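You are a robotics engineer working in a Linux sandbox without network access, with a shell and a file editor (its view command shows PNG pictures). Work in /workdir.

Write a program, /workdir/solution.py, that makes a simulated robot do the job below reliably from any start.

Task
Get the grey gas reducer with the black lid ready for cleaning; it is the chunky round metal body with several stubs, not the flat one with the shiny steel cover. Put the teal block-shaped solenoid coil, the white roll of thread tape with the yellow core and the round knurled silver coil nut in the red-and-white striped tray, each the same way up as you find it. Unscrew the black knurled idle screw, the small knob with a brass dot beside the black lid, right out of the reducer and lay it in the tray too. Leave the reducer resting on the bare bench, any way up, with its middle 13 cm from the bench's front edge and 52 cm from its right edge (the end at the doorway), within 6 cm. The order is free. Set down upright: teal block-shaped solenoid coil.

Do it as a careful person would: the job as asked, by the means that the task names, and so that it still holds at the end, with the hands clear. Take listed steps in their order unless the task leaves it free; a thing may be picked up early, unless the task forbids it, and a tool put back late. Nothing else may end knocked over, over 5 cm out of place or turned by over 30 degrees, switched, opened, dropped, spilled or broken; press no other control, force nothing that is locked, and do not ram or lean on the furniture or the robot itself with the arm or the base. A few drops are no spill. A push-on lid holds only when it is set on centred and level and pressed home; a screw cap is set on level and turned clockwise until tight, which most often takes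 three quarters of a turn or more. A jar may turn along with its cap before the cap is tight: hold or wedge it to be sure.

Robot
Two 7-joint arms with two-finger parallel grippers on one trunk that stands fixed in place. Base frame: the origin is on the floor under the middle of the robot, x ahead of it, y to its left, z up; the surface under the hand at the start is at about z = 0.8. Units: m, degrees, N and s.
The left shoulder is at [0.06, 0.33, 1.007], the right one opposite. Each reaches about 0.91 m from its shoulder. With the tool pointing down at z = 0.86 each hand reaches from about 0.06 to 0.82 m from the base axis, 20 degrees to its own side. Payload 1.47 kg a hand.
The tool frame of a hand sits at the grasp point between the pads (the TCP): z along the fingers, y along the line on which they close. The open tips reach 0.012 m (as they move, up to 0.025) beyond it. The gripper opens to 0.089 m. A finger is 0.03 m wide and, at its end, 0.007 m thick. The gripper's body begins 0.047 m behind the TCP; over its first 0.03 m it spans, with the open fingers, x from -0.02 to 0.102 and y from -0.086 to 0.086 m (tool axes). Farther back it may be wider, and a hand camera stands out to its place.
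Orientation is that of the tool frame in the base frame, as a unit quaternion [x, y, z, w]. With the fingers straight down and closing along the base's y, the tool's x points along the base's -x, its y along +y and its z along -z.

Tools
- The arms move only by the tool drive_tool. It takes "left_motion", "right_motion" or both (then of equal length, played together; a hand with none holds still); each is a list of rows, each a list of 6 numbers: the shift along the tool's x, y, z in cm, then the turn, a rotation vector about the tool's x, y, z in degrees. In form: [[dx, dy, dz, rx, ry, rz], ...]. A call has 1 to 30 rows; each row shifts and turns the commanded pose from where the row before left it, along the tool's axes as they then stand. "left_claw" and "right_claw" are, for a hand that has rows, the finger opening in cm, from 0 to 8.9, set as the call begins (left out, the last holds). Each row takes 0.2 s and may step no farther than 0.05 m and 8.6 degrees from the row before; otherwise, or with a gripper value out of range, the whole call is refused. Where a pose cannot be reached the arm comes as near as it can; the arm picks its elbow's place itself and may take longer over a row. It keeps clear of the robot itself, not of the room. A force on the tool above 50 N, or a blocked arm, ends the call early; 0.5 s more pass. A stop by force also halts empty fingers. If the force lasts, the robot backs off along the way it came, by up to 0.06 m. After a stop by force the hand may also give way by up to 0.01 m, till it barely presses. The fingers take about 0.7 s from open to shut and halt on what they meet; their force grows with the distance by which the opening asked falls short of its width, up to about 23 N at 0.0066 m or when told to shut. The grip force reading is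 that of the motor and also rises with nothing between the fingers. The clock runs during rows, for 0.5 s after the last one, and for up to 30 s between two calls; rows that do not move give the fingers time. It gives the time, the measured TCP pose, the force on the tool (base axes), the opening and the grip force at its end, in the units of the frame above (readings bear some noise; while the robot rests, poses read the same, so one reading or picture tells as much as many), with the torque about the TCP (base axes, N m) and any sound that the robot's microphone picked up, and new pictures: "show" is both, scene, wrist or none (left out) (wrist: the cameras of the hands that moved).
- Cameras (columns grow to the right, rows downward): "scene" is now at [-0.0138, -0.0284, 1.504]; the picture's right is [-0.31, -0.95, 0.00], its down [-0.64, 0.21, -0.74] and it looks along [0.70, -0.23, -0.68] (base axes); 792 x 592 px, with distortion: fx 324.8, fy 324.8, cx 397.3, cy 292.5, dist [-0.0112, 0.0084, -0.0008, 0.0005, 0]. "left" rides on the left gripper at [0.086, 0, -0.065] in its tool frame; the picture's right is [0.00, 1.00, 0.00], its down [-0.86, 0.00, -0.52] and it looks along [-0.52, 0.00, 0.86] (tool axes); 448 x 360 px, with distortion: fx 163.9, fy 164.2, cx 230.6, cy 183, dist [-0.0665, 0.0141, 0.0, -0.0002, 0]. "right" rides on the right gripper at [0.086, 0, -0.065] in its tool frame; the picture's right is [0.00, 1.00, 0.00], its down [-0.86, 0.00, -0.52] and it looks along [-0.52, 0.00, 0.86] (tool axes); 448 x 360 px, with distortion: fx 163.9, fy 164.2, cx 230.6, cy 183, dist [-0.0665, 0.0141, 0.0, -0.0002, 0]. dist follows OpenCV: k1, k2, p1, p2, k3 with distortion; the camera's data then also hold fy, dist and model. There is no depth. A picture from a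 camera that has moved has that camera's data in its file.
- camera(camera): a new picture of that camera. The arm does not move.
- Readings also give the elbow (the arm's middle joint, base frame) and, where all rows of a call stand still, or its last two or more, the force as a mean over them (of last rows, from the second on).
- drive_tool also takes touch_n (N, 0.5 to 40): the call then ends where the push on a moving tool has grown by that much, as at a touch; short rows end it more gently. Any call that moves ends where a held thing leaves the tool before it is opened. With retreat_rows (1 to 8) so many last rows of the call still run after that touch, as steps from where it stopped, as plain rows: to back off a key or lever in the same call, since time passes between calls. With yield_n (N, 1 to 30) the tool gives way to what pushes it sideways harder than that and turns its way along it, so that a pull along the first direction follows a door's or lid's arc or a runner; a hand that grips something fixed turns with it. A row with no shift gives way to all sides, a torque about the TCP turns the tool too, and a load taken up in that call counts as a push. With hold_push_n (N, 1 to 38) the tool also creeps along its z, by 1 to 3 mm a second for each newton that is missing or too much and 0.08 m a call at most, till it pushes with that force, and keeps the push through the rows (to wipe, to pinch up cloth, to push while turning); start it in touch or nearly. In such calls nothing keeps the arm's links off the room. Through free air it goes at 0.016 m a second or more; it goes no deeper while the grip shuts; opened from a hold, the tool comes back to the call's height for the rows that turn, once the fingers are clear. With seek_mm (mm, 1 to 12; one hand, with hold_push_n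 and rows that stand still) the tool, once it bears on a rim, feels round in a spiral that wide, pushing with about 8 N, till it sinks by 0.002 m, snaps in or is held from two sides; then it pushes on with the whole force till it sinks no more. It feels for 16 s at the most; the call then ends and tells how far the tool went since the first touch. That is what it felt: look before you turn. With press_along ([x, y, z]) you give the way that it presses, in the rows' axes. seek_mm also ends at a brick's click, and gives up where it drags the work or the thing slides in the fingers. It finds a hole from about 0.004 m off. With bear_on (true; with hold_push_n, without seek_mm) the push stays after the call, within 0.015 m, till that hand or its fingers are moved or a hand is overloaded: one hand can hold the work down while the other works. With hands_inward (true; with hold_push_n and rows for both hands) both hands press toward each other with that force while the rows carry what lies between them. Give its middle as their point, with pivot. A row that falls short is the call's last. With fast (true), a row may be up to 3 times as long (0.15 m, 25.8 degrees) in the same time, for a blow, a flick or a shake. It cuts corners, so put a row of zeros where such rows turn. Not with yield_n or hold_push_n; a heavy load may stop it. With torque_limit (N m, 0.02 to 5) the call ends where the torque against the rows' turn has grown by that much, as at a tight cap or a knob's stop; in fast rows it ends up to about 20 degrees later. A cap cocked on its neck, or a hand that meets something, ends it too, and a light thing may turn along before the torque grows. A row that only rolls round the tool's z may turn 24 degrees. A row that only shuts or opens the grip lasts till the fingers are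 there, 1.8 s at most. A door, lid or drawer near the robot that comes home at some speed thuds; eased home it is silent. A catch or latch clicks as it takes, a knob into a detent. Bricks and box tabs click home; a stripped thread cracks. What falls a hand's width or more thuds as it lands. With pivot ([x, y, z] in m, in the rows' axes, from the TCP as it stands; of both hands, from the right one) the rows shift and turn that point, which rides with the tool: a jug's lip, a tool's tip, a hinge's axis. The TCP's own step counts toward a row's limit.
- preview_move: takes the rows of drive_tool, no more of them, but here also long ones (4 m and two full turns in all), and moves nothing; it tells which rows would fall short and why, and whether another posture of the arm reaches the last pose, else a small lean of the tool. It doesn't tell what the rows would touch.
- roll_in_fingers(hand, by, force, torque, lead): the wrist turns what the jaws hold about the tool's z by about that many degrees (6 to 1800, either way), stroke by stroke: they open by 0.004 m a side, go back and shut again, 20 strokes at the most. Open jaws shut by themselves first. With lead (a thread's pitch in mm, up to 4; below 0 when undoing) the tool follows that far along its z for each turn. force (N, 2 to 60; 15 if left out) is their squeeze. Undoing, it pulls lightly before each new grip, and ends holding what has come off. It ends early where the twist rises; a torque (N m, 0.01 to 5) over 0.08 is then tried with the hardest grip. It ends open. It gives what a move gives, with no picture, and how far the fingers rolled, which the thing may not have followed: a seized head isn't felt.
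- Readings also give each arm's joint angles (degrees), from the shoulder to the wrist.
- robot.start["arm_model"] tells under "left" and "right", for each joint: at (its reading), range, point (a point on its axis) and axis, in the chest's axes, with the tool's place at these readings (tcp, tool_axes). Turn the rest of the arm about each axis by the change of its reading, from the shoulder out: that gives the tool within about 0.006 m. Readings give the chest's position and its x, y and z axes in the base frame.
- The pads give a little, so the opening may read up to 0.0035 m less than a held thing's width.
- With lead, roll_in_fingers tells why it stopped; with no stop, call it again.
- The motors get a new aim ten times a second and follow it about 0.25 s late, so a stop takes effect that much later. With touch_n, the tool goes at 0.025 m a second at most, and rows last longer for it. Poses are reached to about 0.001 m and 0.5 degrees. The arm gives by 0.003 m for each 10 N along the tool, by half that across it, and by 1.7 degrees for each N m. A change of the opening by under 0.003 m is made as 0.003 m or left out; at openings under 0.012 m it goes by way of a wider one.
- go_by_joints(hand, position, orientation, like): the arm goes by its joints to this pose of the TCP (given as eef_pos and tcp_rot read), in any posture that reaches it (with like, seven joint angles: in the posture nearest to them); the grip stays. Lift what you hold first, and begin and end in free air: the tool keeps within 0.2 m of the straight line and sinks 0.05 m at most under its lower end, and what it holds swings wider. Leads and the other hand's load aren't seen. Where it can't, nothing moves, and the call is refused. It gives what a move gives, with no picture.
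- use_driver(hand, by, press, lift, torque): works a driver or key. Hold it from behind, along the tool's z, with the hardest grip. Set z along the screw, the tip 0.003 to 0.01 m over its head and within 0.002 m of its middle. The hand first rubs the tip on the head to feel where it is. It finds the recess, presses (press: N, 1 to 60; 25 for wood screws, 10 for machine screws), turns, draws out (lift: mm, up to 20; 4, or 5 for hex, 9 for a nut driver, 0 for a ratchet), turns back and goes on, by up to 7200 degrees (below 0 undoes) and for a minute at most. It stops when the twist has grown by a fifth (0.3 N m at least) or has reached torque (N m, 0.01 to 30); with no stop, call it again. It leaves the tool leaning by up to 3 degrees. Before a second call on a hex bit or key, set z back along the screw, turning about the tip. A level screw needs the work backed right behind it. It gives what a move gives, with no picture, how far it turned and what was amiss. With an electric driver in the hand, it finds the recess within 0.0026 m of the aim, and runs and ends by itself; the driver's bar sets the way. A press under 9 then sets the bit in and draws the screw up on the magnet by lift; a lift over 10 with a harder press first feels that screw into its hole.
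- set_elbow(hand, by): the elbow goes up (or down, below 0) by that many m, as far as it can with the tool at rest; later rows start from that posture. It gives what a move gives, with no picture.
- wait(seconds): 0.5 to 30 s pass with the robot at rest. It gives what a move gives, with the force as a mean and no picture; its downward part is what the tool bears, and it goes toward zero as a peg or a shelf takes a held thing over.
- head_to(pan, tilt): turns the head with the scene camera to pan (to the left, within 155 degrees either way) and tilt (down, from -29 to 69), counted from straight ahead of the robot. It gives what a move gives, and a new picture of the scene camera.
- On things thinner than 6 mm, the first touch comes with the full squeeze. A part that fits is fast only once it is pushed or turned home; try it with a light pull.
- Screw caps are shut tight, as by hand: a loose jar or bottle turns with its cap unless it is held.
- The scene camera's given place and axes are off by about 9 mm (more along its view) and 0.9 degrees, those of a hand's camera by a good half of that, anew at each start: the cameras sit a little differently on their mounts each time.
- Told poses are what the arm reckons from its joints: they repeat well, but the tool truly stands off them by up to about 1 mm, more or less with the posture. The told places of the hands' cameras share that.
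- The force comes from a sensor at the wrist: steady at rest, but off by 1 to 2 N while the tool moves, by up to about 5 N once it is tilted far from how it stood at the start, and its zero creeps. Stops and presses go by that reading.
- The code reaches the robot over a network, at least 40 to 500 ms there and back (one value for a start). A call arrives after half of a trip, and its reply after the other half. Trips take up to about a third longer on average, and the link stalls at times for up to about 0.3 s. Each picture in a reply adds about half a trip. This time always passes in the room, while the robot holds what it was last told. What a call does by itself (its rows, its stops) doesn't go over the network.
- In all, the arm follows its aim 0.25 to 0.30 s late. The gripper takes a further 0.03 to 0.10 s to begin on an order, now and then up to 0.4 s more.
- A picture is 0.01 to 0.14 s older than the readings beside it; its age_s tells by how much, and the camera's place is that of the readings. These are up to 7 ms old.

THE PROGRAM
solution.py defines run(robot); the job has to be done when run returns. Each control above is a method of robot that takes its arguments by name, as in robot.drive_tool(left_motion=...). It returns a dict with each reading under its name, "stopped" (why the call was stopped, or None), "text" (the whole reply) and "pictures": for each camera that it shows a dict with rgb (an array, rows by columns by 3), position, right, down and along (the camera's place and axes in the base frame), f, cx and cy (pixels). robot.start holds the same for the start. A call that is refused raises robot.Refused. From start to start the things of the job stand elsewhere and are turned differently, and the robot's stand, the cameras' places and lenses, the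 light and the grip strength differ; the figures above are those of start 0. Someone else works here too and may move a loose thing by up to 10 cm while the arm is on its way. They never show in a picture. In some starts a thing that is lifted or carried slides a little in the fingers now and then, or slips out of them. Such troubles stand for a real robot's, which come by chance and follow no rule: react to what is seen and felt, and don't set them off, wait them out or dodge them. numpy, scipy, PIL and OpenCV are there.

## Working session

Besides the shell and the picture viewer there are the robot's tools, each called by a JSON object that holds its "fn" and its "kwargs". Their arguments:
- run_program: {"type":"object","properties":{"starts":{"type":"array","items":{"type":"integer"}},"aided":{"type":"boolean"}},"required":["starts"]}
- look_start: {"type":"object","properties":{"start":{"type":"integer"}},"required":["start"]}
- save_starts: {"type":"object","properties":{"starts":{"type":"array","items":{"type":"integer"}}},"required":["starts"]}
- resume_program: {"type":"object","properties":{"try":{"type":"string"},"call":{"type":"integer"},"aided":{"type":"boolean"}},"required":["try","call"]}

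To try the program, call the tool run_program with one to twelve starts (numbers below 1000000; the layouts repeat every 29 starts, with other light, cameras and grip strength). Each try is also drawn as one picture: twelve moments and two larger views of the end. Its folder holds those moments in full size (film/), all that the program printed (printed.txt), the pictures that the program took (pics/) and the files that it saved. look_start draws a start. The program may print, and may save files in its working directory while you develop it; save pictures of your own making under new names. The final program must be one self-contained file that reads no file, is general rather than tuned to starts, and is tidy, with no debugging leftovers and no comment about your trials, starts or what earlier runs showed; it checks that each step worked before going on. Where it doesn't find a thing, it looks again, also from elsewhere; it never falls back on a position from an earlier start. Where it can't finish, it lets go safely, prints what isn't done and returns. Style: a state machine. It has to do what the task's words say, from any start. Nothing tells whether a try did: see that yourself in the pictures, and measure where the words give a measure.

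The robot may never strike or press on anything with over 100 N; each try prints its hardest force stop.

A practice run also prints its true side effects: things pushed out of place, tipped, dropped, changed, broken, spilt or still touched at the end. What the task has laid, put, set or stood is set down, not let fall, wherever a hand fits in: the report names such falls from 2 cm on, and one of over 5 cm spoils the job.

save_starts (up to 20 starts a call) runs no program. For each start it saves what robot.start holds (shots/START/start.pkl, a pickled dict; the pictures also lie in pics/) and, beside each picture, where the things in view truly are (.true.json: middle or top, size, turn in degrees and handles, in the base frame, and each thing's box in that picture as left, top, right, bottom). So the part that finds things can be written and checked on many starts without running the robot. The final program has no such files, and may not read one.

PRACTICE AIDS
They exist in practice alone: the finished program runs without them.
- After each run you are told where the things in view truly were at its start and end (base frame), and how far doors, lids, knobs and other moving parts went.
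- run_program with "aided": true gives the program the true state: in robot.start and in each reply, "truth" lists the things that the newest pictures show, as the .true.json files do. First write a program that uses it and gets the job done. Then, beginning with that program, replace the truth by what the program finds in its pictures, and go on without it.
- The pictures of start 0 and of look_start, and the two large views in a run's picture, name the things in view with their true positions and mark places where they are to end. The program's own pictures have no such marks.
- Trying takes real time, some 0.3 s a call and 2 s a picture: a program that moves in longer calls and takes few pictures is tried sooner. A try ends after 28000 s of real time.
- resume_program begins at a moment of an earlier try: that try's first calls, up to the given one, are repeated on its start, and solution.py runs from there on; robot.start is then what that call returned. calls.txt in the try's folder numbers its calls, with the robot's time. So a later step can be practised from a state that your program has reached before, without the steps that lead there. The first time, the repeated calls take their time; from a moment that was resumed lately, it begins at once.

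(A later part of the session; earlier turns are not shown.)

View /workdir/dev/m1.png

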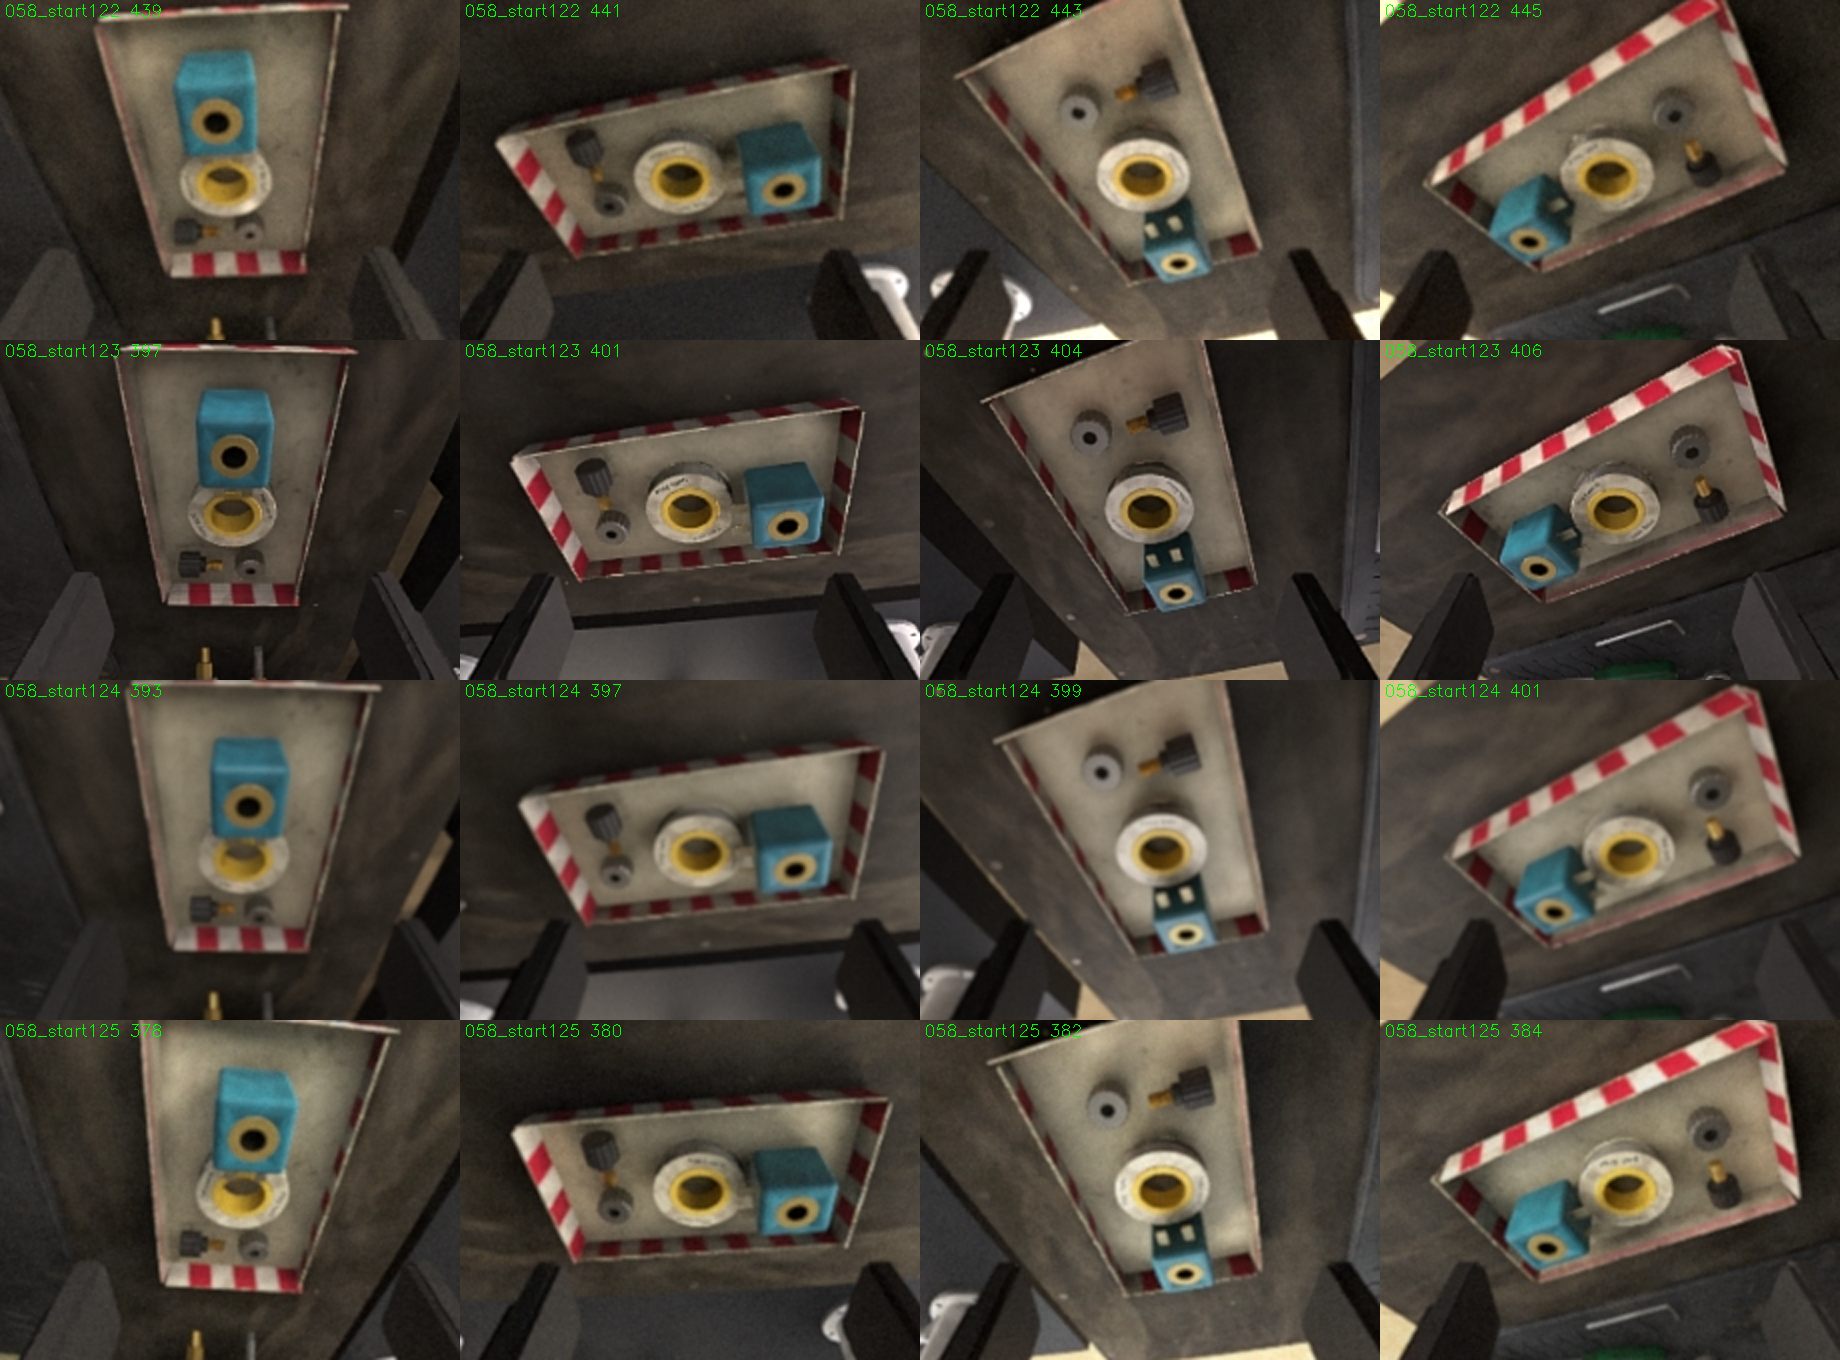

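View /workdir/dev/m2.png

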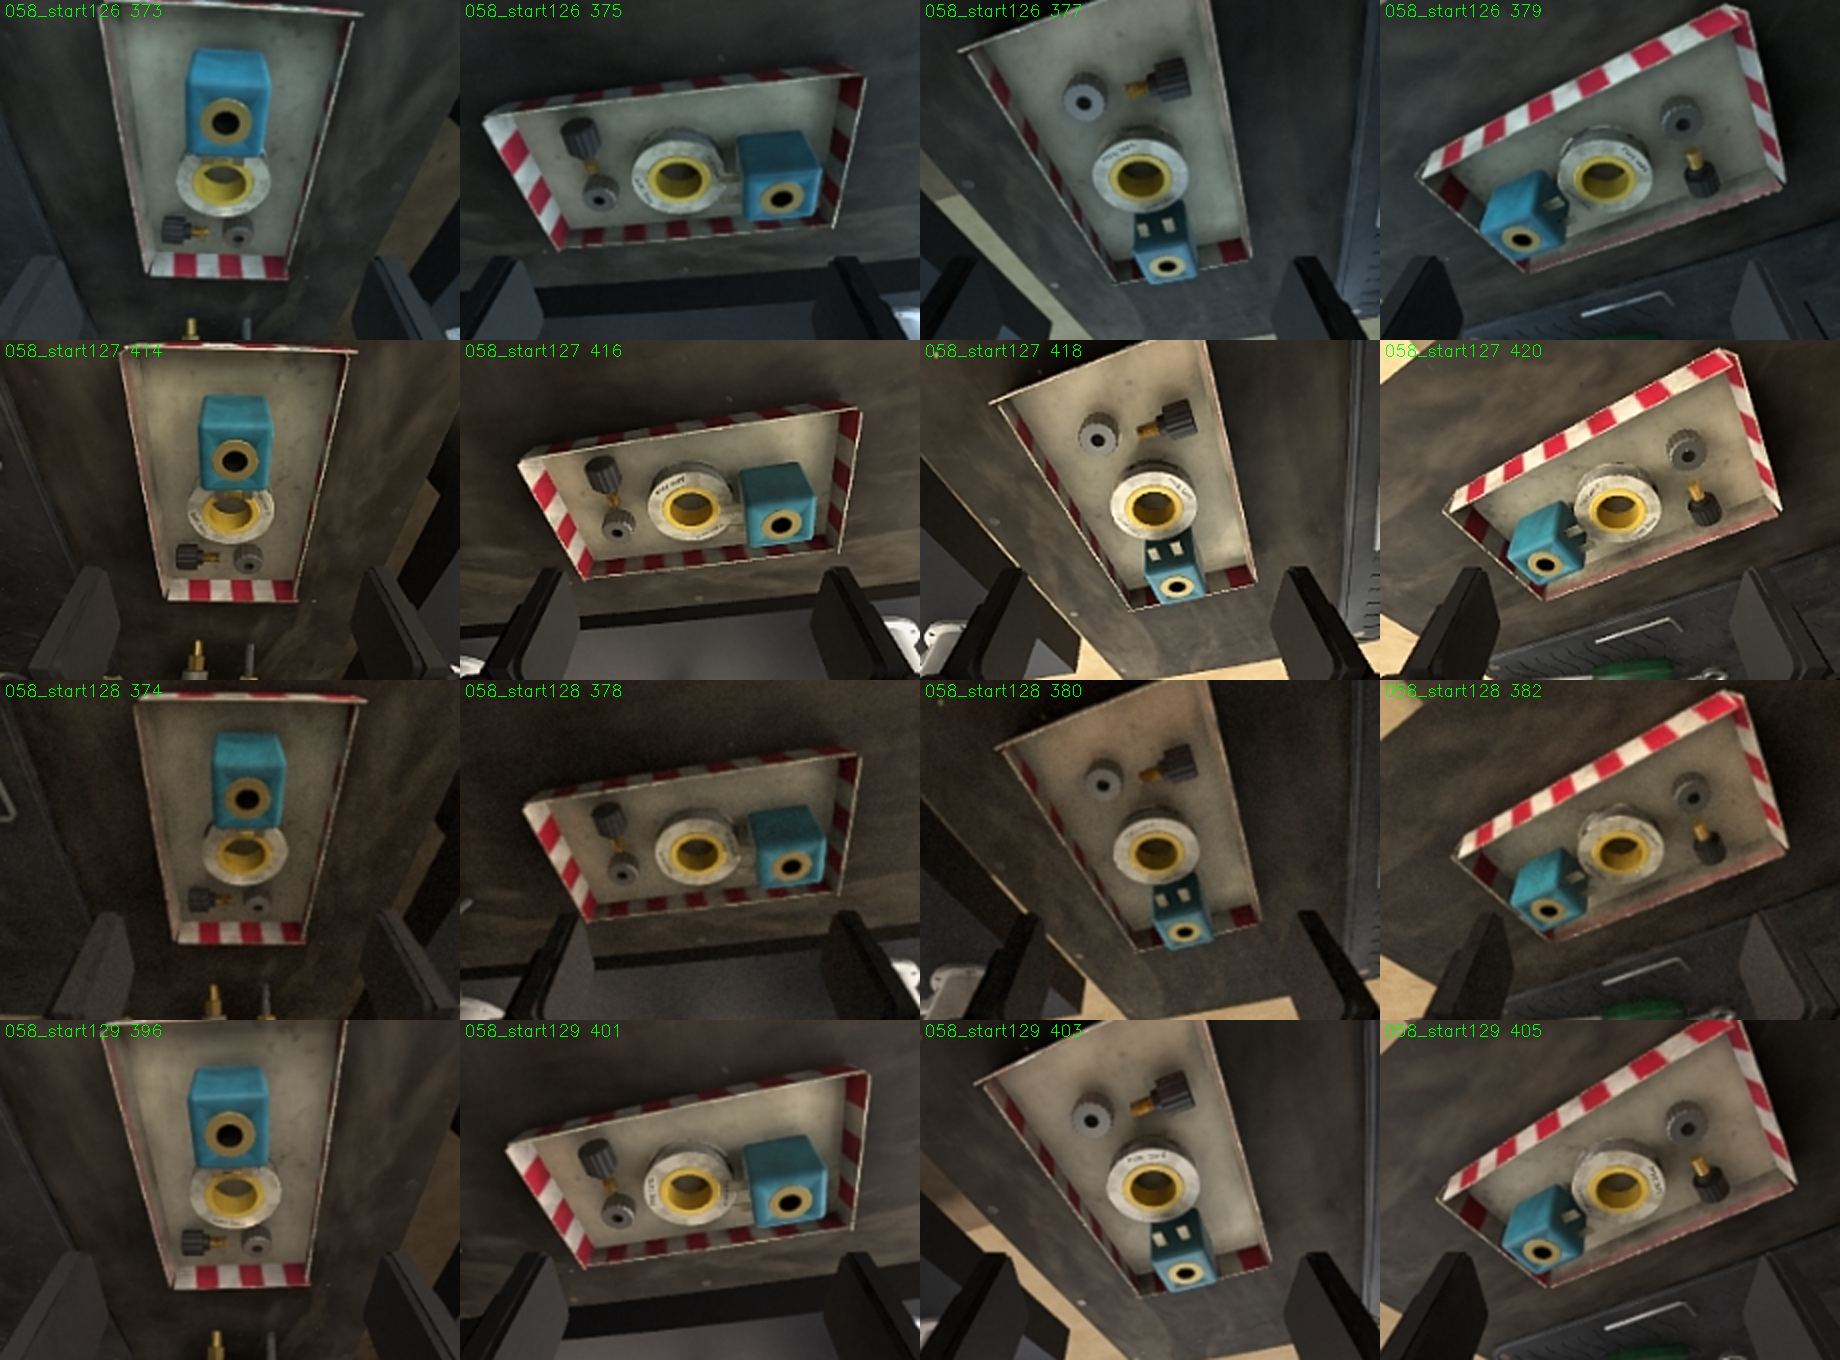

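View /workdir/dev/m3.png

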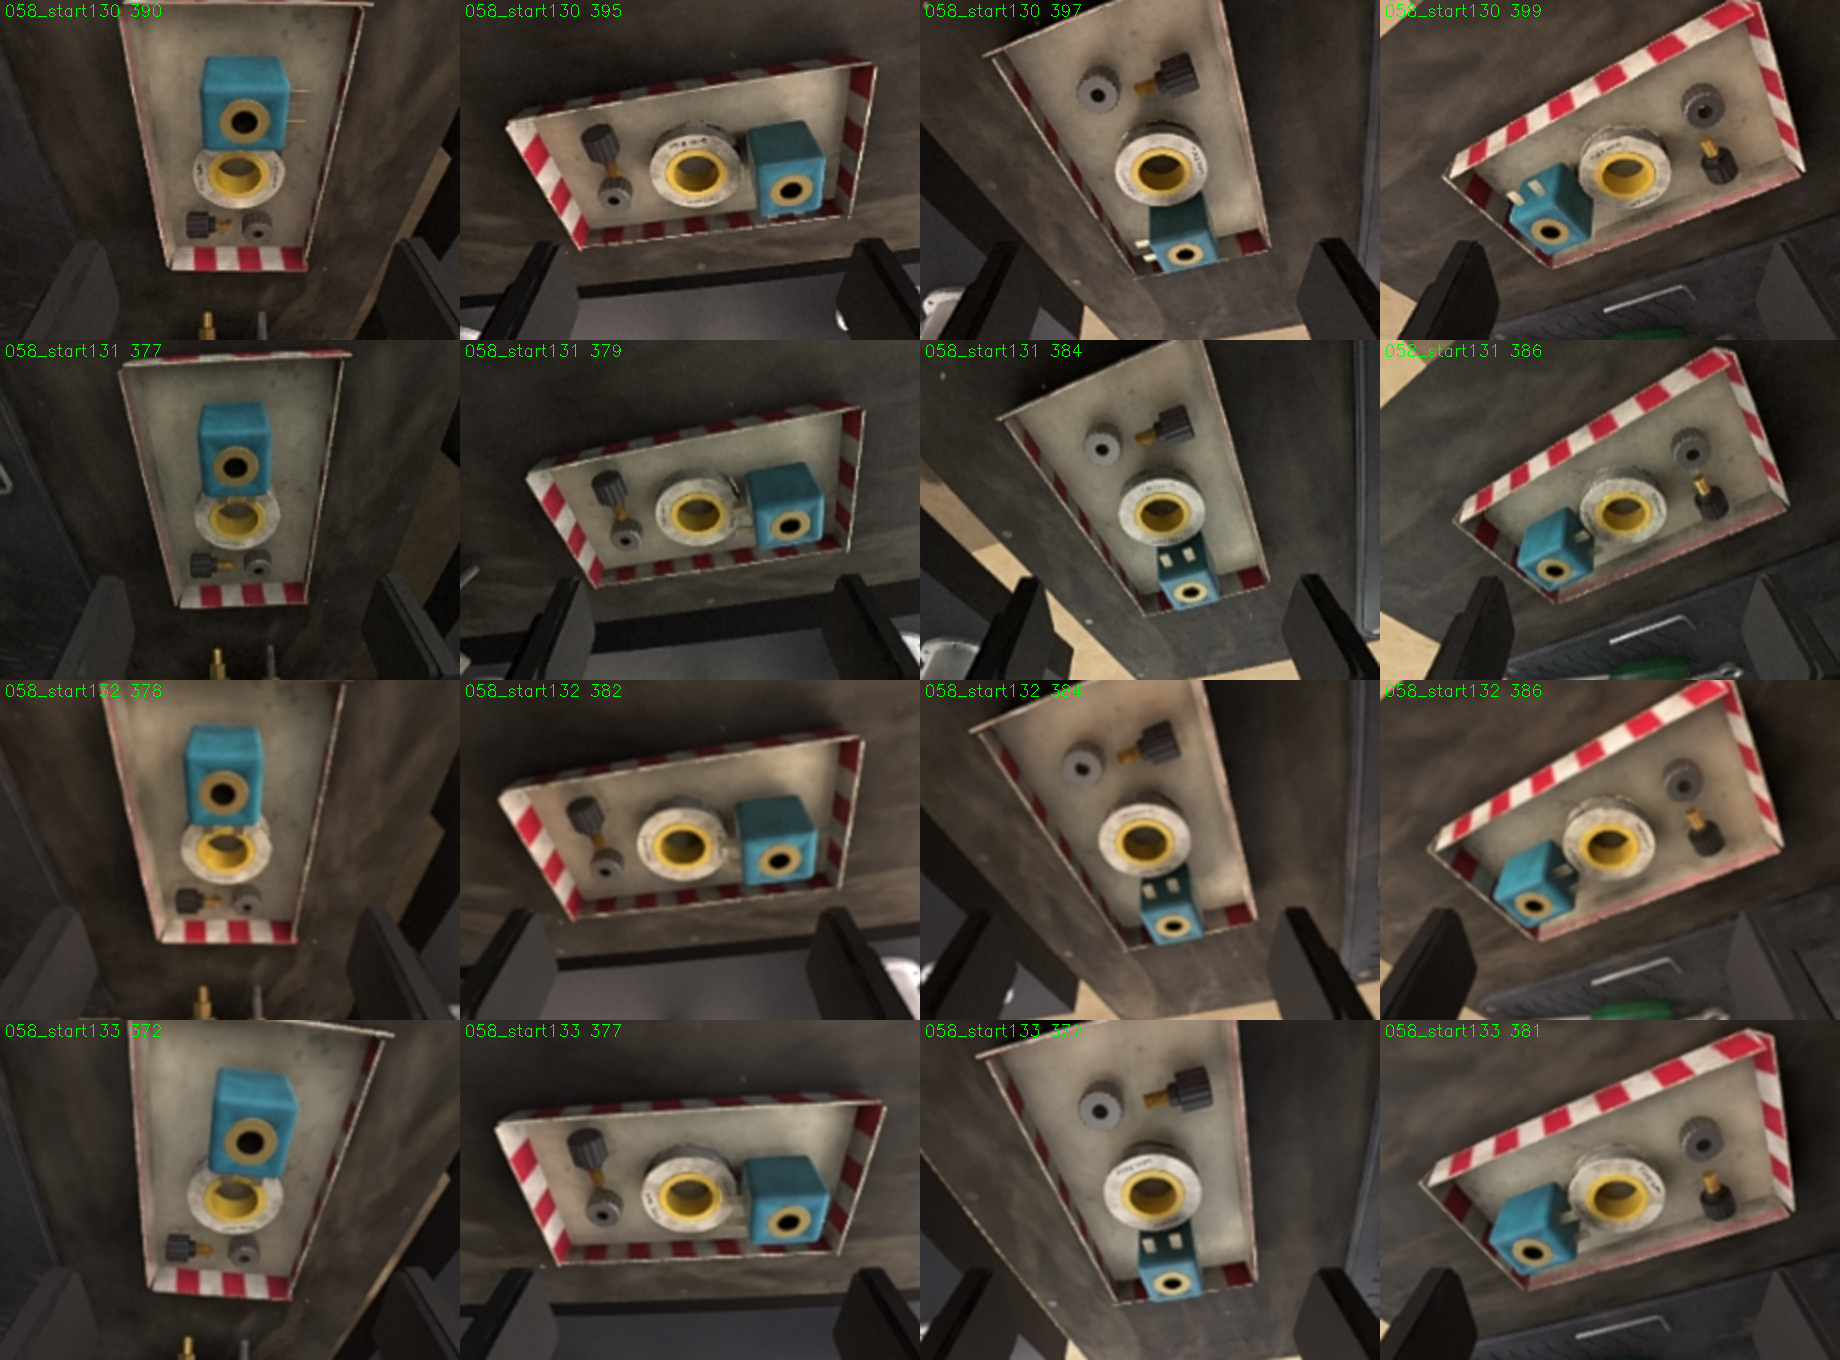

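```bash
cd /workdir; cat dev/allm.py; cat > dev/seq.py <<'E'
import sys, re
# compact call sequence of a try: runs of drive_tool collapsed
for r in sys.argv[1:]:
    out, n = [], 0
    for l in open(f'runs/{r}/calls.txt'):
        p = l.split()
        if len(p) < 4 or not p[0].isdigit(): continue
        if p[3] == 'drive_tool': n += 1; continue
        if n: out.append(str(n)); n = 0
        out.append({'camera': 'c', 'go_by_joints': 'J'}.get(p[3], p[3]))
    print(r, ' '.join(out + [str(n)]).replace('J c ', 'Jc'))
E
python3 dev/seq.py 058_start{122..133}; head -5 runs/058_start122/calls.txt; grep -v -E "drive_tool$|camera$|go_by_joints$" runs/058_start*/calls.txt | head
```

```text
import sys, glob, numpy as np, cv2, os
r=sys.argv[1]; lo=int(sys.argv[2]); hi=int(sys.argv[3]); cols=int(sys.argv[4]) if len(sys.argv)>4 else 6
num=lambda f:int(os.path.basename(f).split('_')[0])
fs=[f for f in sorted(glob.glob(f'runs/{r}/pics/*_right.png')+glob.glob(f'runs/{r}/pics/*_left.png'),key=num) if lo<=num(f)<=hi]
ims=[]
w=1860//cols; h=int(w*360/448)
for f in fs:
    im=cv2.imread(f); im=np.uint8(255*(im/255.)**0.7)
    im=cv2.resize(im,(w,h),interpolation=cv2.INTER_AREA)
    cv2.putText(im,os.path.basename(f)[:-4],(4,16),cv2.FONT_HERSHEY_SIMPLEX,0.55,(0,255,0),1); ims.append(im)
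while len(ims)%cols: ims.append(np.zeros_like(ims[0]))
cv2.imwrite('dev/m.png',np.vstack([np.hstack(ims[i:i+cols]) for i in range(0,len(ims),cols)]))
print(len(fs))
058_start122 J JcJcJcJcJcJcJcJcJcJc1 c 1 c 4 c 3 c 1 c 1 c 4 c 3 c 1 c 1 c 2 c 1 c 1 c 1 c 2 c 1 c 5 c 1 c 1 c 1 c 2 c 1 c 5 c 1 c 1 c 1 c 1 c 1 c 4 c 3 c 1 J 1 c 1 c 1 c 2 c 177 c 1 c 1 c 2 c 4 c 1 c 1 c 1 c 1 c 1 c 32 c 3 c 1 c 1 c 1 c 1 c 17 c 1 c 1 J 2 c 1 c 2 c 1 c 1 c 1 c 1
058_start123 J JcJcJcJcJcJcJcJcJcJc1 c 1 c 4 c 3 c 1 c 1 c 7 c 1 c 1 c 1 c 1 c 1 c 4 c 3 c 1 c 1 c 4 c 3 c 2 c 1 c 1 c 2 c 177 c 1 c 1 c 2 c 35 c 3 c 1 c 1 c 1 c 1 c 17 c 1 c 1 J 2 c 1 c 2 c 1 J 1 c 1 c 1 c 1
058_start124 J JcJcJcJcJcJcJcJcJcJc1 c 1 c 4 c 3 c 2 c 1 c 4 c 3 c 1 c 1 c 7 c 1 c 1 c 1 c 1 c 1 c 4 c 3 c 2 c 1 c 1 c 2 c 177 c 1 c 1 c 2 c 35 c 3 c 1 c 1 c 1 c 1 c 17 c 1 c 1 J 1 c 1 c 2 c 1 J 1 c 1 c 1 c 1
058_start125 J JcJcJcJcJcJcJcJcJcJc2 c 1 c 4 c 3 c 2 c 1 c 4 c 3 c 1 c 1 c 4 c 3 c 2 c 1 c 1 c 2 c 177 c 1 c 1 c 2 c 35 c 3 c 1 c 1 c 1 c 1 c 17 c 1 c 1 J 2 c 1 c 2 c 1 c 1 c 1 c 1
058_start126 J JcJcJcJcJcJcJcJcJcJc1 c 1 c 4 c 3 c 1 c 1 c 4 c 3 c 1 c 1 c 4 c 3 c 2 c 1 c 1 c 2 c 177 c 1 c 1 c 2 c 35 c 3 c 1 c 1 c 1 c 1 c 17 c 1 c 1 c 1 c 2 c 1 c 1 c 1 c 1
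058_start127 J JcJcJcJcJcJcJcJcJcJc2 c 1 c 4 c 3 c 2 c 1 c 4 c 3 c 1 c 1 c 7 c 1 c 1 c 1 c 1 c 1 c 7 c 1 c 1 c 1 c 1 c 1 c 4 c 3 c 1 c 1 c 1 c 2 c 177 c 1 c 1 c 2 c 35 c 3 c 1 c 1 c 1 c 1 c 18 c 1 c 1 J 1 c 1 c 2 c 1 c 1 c 1 c 1
058_start128 J JcJcJcJcJcJcJcJcJcJc1 c 1 c 4 c 3 c 2 c 1 c 4 c 3 c 1 c 1 c 4 c 3 c 2 c 1 c 1 c 2 c 177 c 1 c 1 c 2 c 30 c 3 c 1 c 1 c 1 c 1 c 17 c 1 c 1 J 2 c 1 c 2 c 1 J 1 c 1 c 1 c 1
058_start129 J JcJcJcJcJcJcJcJcJcJc1 c 1 c 5 c 3 c 2 c 1 c 7 c 1 c 1 c 1 c 2 c 1 c 4 c 3 c 1 c 1 c 4 c 3 c 2 c 1 c 1 c 2 c 177 c 1 c 1 c 2 c 35 c 3 c 1 c 1 c 1 c 1 c 18 c 1 c 1 J 1 c 1 c 2 c 1 J 1 c 1 c 1 c 1
058_start130 J JcJcJcJcJcJcJcJcJcJc2 c 1 c 4 c 3 c 2 c 1 c 2 c 1 c 1 c 1 c 1 c 1 c 5 c 3 c 2 c 1 c 4 c 3 c 2 c 1 c 1 c 2 c 177 c 1 c 1 c 2 c 35 c 3 c 1 c 1 c 1 c 1 c 17 c 1 c 1 J 1 c 1 c 2 c 1 J 1 c 1 c 1 c 1
058_start131 J JcJcJcJcJcJcJcJcJcJc2 c 1 c 4 c 3 c 2 c 1 c 4 c 3 c 1 c 1 c 4 c 3 c 2 c 1 c 1 c 2 c 177 c 1 c 1 c 2 c 35 c 3 c 1 c 1 c 1 c 1 c 17 c 1 c 1 J 2 c 1 c 2 c 1 c 1 J 1 c 1 c 1
058_start132 J JcJcJcJcJcJcJcJcJcJc1 c 1 c 4 c 3 c 2 c 1 c 4 c 3 c 1 c 1 c 4 c 3 c 2 c 1 c 1 c 2 c 177 c 1 c 1 c 2 c 37 c 3 c 1 c 1 c 1 c 1 c 17 c 1 c 1 J 2 c 1 c 2 c 1 J 1 c 1 c 1 c 1
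058_start133 J JcJcJcJcJcJcJcJcJcJc2 c 1 c 4 c 3 c 2 c 1 c 4 c 3 c 1 c 1 c 4 c 3 c 2 c 1 c 1 c 2 c 177 c 1 c 1 c 2 c 30 c 3 c 1 c 1 c 1 c 1 c 17 c 1 c 1 J 2 c 1 c 2 c 1 J 1 c 1 c 1 c 1
1 3.6 s go_by_joints
2 5.5 s go_by_joints
3 5.6 s camera
4 7.3 s go_by_joints
5 7.4 s camera
```

View /workdir/runs/058_start122/film.png

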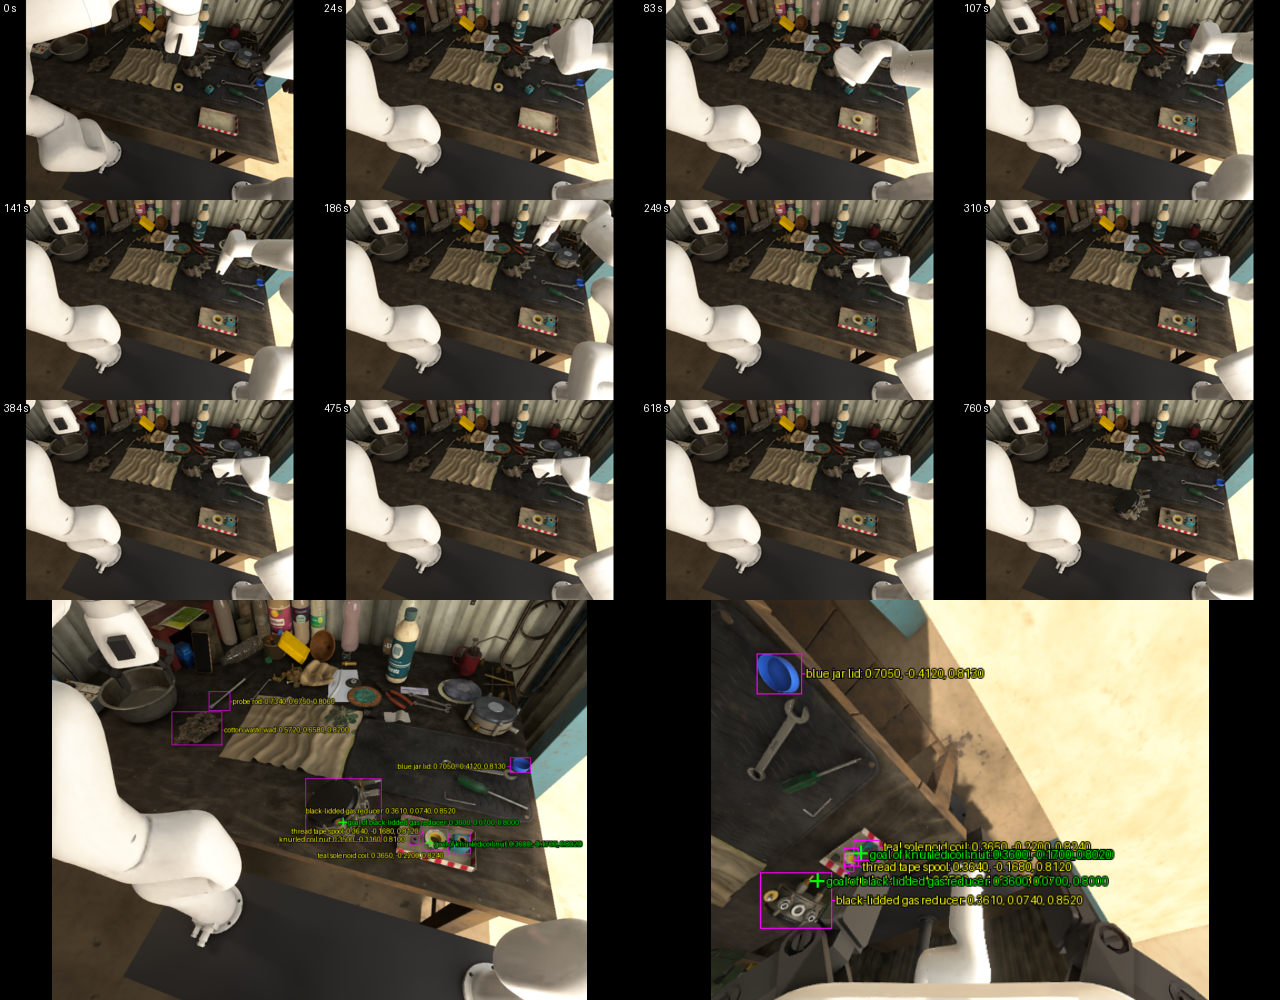

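```bash
cd /workdir; ls runs/058_start122/pics | grep png | tr '\n' ' '; python3 dev/allm.py 058_start122 55 150 5
```

```text
000_left.png 000_right.png 000_scene.png 004_right.png 006_right.png 008_right.png 011_right.png 013_right.png 015_right.png 018_right.png 020_right.png 022_right.png 025_right.png 028_right.png 030_right.png 037_right.png 042_right.png 045_right.png 047_right.png 054_right.png 059_right.png 062_right.png 064_right.png 067_right.png 070_right.png 072_right.png 075_right.png 079_right.png 081_right.png 088_right.png 091_right.png 093_right.png 095_right.png 099_right.png 101_right.png 108_right.png 110_right.png 113_right.png 115_right.png 117_right.png 120_right.png 126_right.png 130_right.png 135_right.png 137_right.png 139_right.png 143_right.png 336_right.png 339_right.png 341_right.png 344_right.png 349_right.png 351_right.png 353_right.png 356_right.png 358_right.png 360_right.png 395_right.png 399_right.png 401_right.png 403_right.png 405_right.png 407_right.png 426_right.png 428_right.png 434_right.png 436_right.png 439_right.png 441_right.png 443_right.png 445_right.png 27
```

View /workdir/dev/m.png

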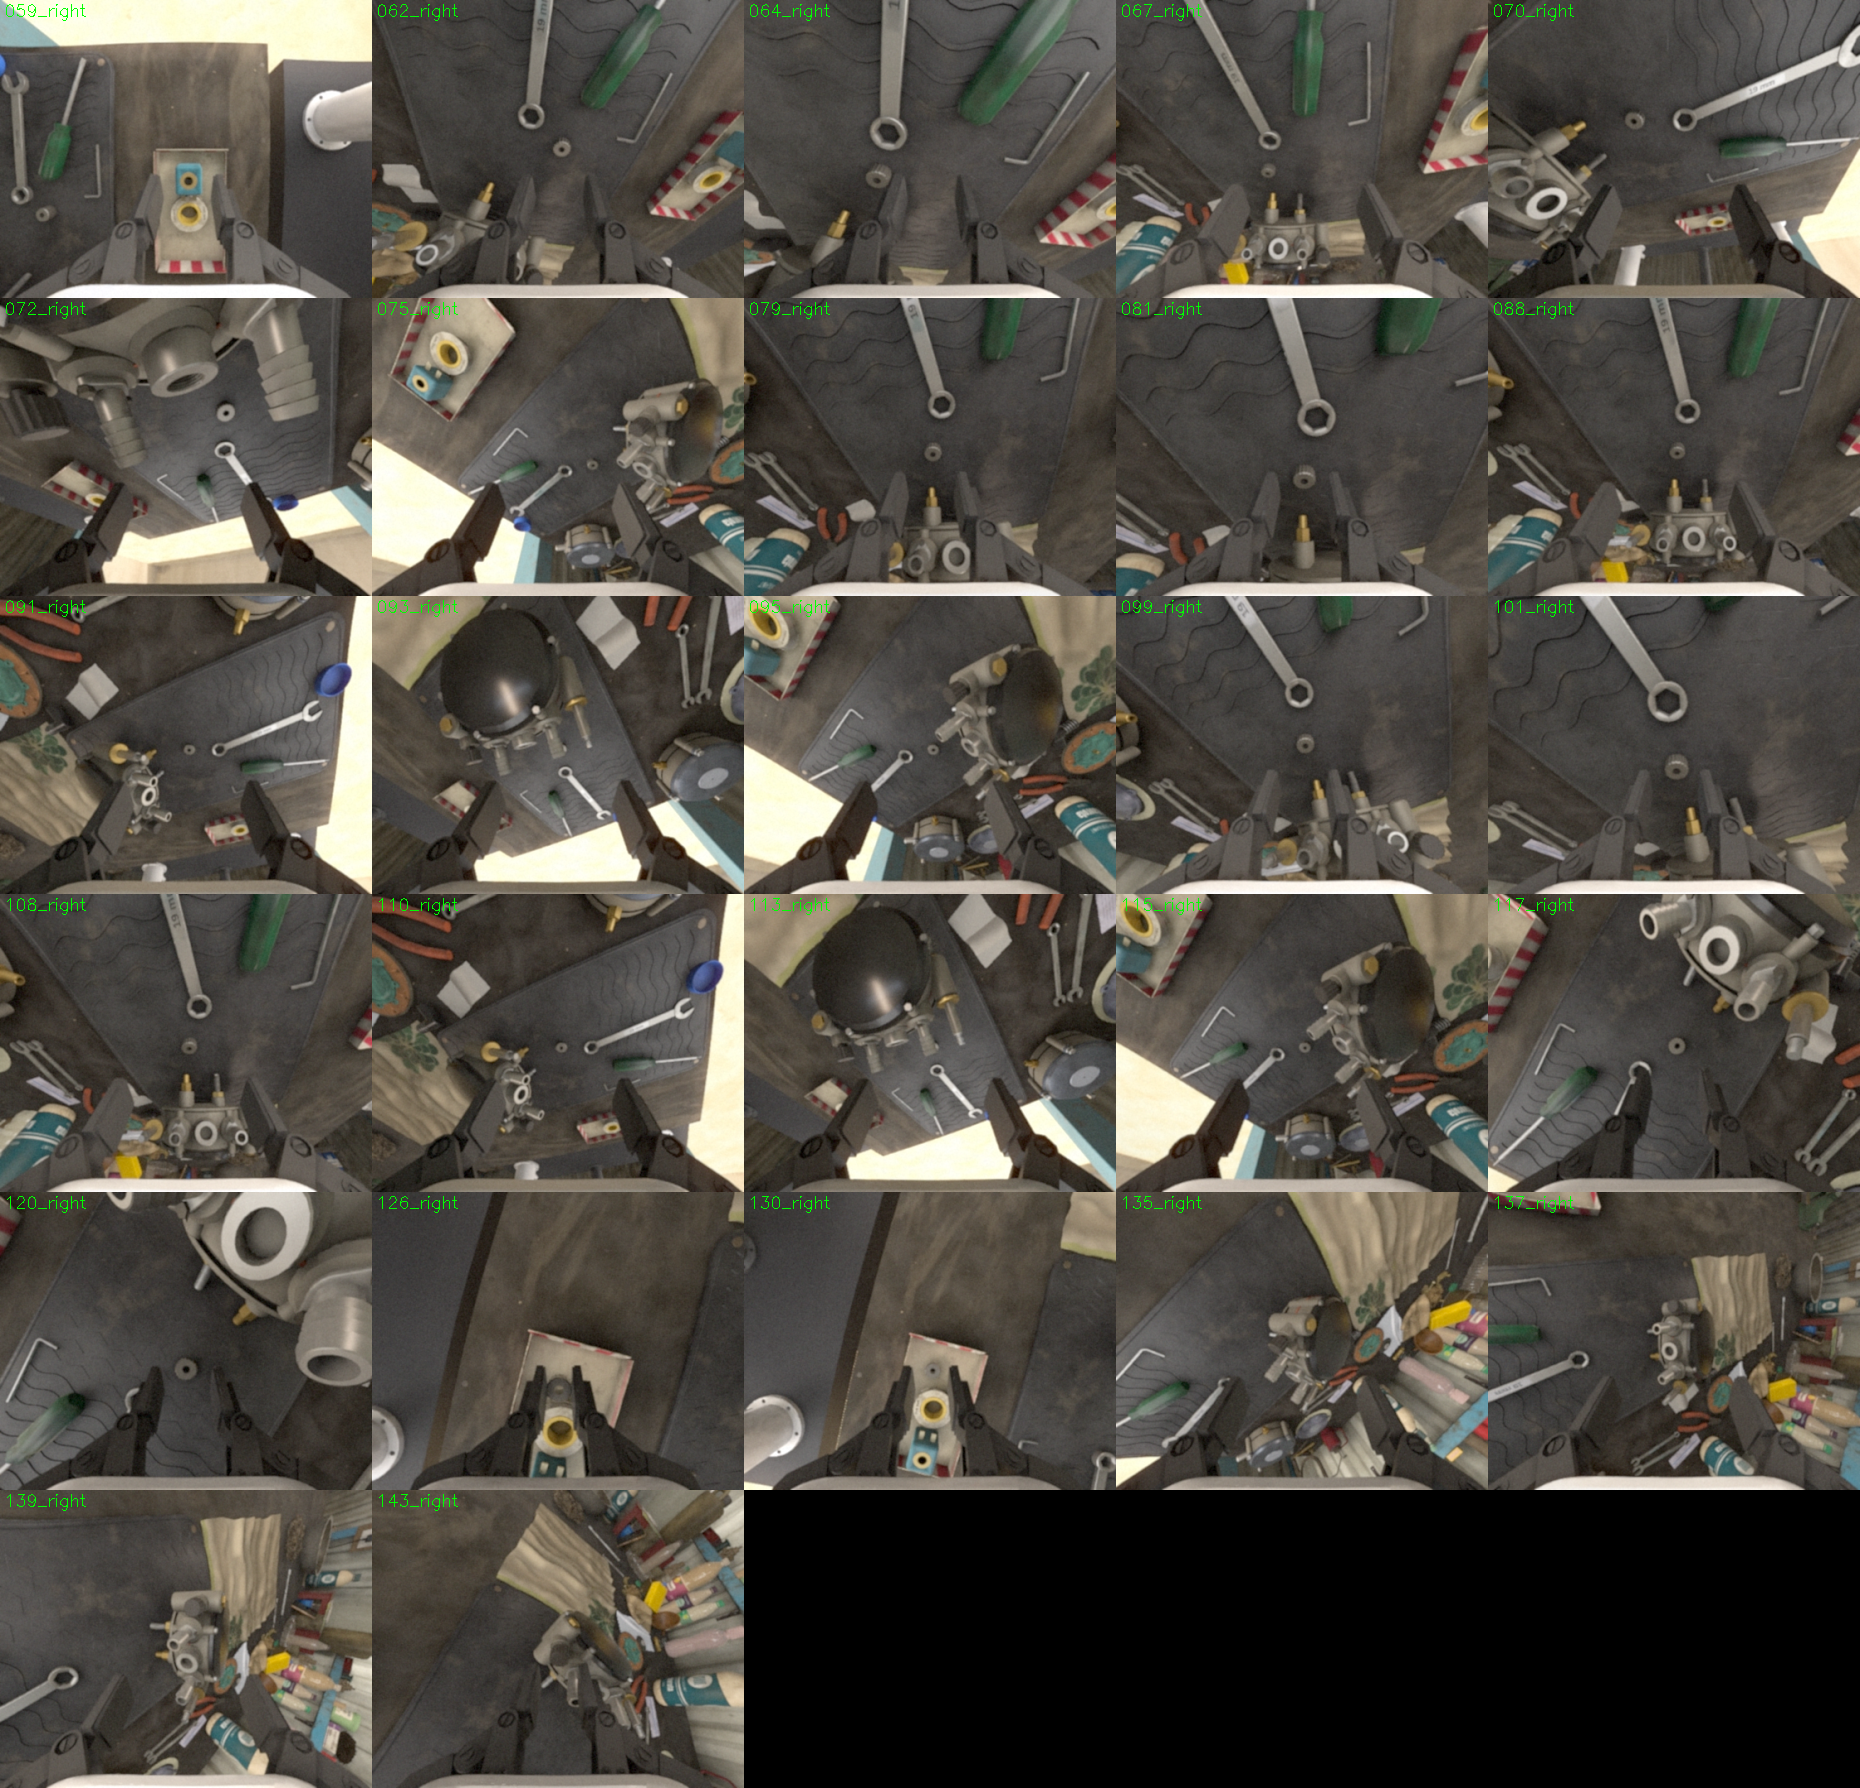

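```bash
cd /workdir; sed -n 66,100p runs/058_start122/calls.txt | tr '\n' ';'; echo; sed -n 305,335p runs/058_start122/calls.txt | tr '\n' ';'; ls runs/058_start122/pics | head -20; cat runs/058_start122/pics/081_right.json; cat dev/build.py; ls dev; cat dev/spy.py 2>/dev/null | head -120
```

```text
66 138.9 s drive_tool;67 141.0 s drive_tool;68 142.9 s drive_tool;69 144.6 s drive_tool;70 145.7 s drive_tool;71 145.8 s camera;72 150.6 s drive_tool;73 150.7 s camera;74 154.0 s drive_tool;75 154.1 s camera;76 157.4 s drive_tool;77 157.6 s camera;78 166.1 s drive_tool;79 169.6 s drive_tool;80 169.7 s camera;81 171.1 s drive_tool;82 171.2 s camera;83 172.1 s drive_tool;84 173.4 s drive_tool;85 175.3 s drive_tool;86 177.0 s drive_tool;87 178.5 s drive_tool;88 178.6 s camera;89 182.2 s drive_tool;90 182.3 s camera;91 185.9 s drive_tool;92 186.0 s camera;93 189.4 s drive_tool;94 189.5 s camera;95 195.1 s drive_tool;96 195.2 s camera;97 196.5 s drive_tool;98 196.6 s camera;99 197.6 s drive_tool;100 199.7 s drive_tool;
305 568.8 s drive_tool;306 570.5 s drive_tool;307 573.6 s drive_tool;308 573.7 s camera;309 576.7 s drive_tool;310 576.8 s camera;311 578.4 s drive_tool;312 578.5 s camera;313 587.1 s drive_tool;314 587.2 s camera;315 590.4 s drive_tool;316 590.5 s camera;317 592.2 s drive_tool;318 592.3 s camera;319 595.4 s drive_tool;320 596.4 s drive_tool;321 599.3 s drive_tool;322 601.2 s drive_tool;323 603.0 s drive_tool;324 604.3 s drive_tool;325 606.3 s drive_tool;326 608.2 s drive_tool;327 609.5 s drive_tool;328 611.4 s drive_tool;329 613.2 s drive_tool;330 614.5 s drive_tool;331 616.6 s drive_tool;332 618.5 s drive_tool;333 619.7 s drive_tool;334 622.0 s drive_tool;335 623.7 s drive_tool;000_left.json
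000_left.png
000_right.json
000_right.png
000_scene.json
000_scene.png
004_right.json
004_right.png
006_right.json
006_right.png
008_right.json
008_right.png
011_right.json
011_right.png
013_right.json
013_right.png
015_right.json
015_right.png
018_right.json
018_right.png
{"position": [0.6531, -0.228, 0.9215], "right": [-0.9666, 0.256, 0.0005], "down": [0.2201, 0.8299, 0.5127], "along": [0.1309, 0.4957, -0.8585], "f": 163.9, "cx": 230.6, "cy": 183.0, "fy": 164.2, "dist": [-0.0665, 0.0141, 0.0, -0.0002, 0], "model": "radial", "age_s": 0.024}import sys,glob,re
final='final' in sys.argv
extra=[a for a in sys.argv[1:] if a.endswith('.py')]
parts=sorted(glob.glob('/workdir/src/*.py'))
txt=''
for i,f in enumerate(parts):
    txt+=open(f).read()
    if i==0 and not final: txt+=open('/workdir/dev/devhead.py').read()
for f in extra: txt+='\n\n'+open(f).read()
if final:
    txt='\n'.join(l for l in txt.split('\n') if not l.rstrip().endswith('#DEV'))
    txt=re.sub(r'\n+(# -{20})',r'\n\n\n\1',txt)
    txt=txt.rstrip()+'\n'
out='/workdir/dev/lib.py' if 'lib' in sys.argv else '/workdir/solution.py'
open(out,'w').write(txt); compile(txt,out,'exec'); print(out,txt.count('\n'),'lines')
aid.py
allm.py
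base.py
build.py
c9.pkl
cam.py
data.py
devhead.py
e1.py
e2.py
e20.py
e21.py
e22.py
e23.py
e24.py
e25.py
e26.py
e27.py
e28.py
e29.py
e3.py
e30.py
e31.py
e32.py
e33.py
e4.py
e5.py
e6.py
e7.py
e8.py
endm.py
f.sh
kin.py
lib.py
lib_old.py
logs.py
looks0.py
m.png
m1.png
m2.png
m3.png
model.py
mont.py
sd.py
seq.py
sub.py
t1.py
t10.py
t11.py
t12.py
t13.py
t14.out
t14.py
t15.py
t16.out
t16.py
t17.py
t18.out
t18.py
t19.py
t2.py
t20.py
t21.py
t22.py
t23.py
t24.py
t25.py
t26.py
t27.py
t28.py
t29.py
t3.py
t30.py
t31.py
t32.py
t33.py
t34.py
t35.py
t36.py
t37.py
t38.out
t38.py
t39.py
t4.py
t40.py
t41.out
t41.py
t42.py
t43.py
t44.py
t45.py
t46.py
t47.py
t48.py
t49.py
t5.py
t50.py
t51.py
t52.py
t53.py
t54.py
t55.py
t56.py
t57.py
t58.py
t59.py
t6.py
t60.py
t7.py
t8.py
t9.py
tab.py
tab2.py
tr.py
unused.py
z.png
```

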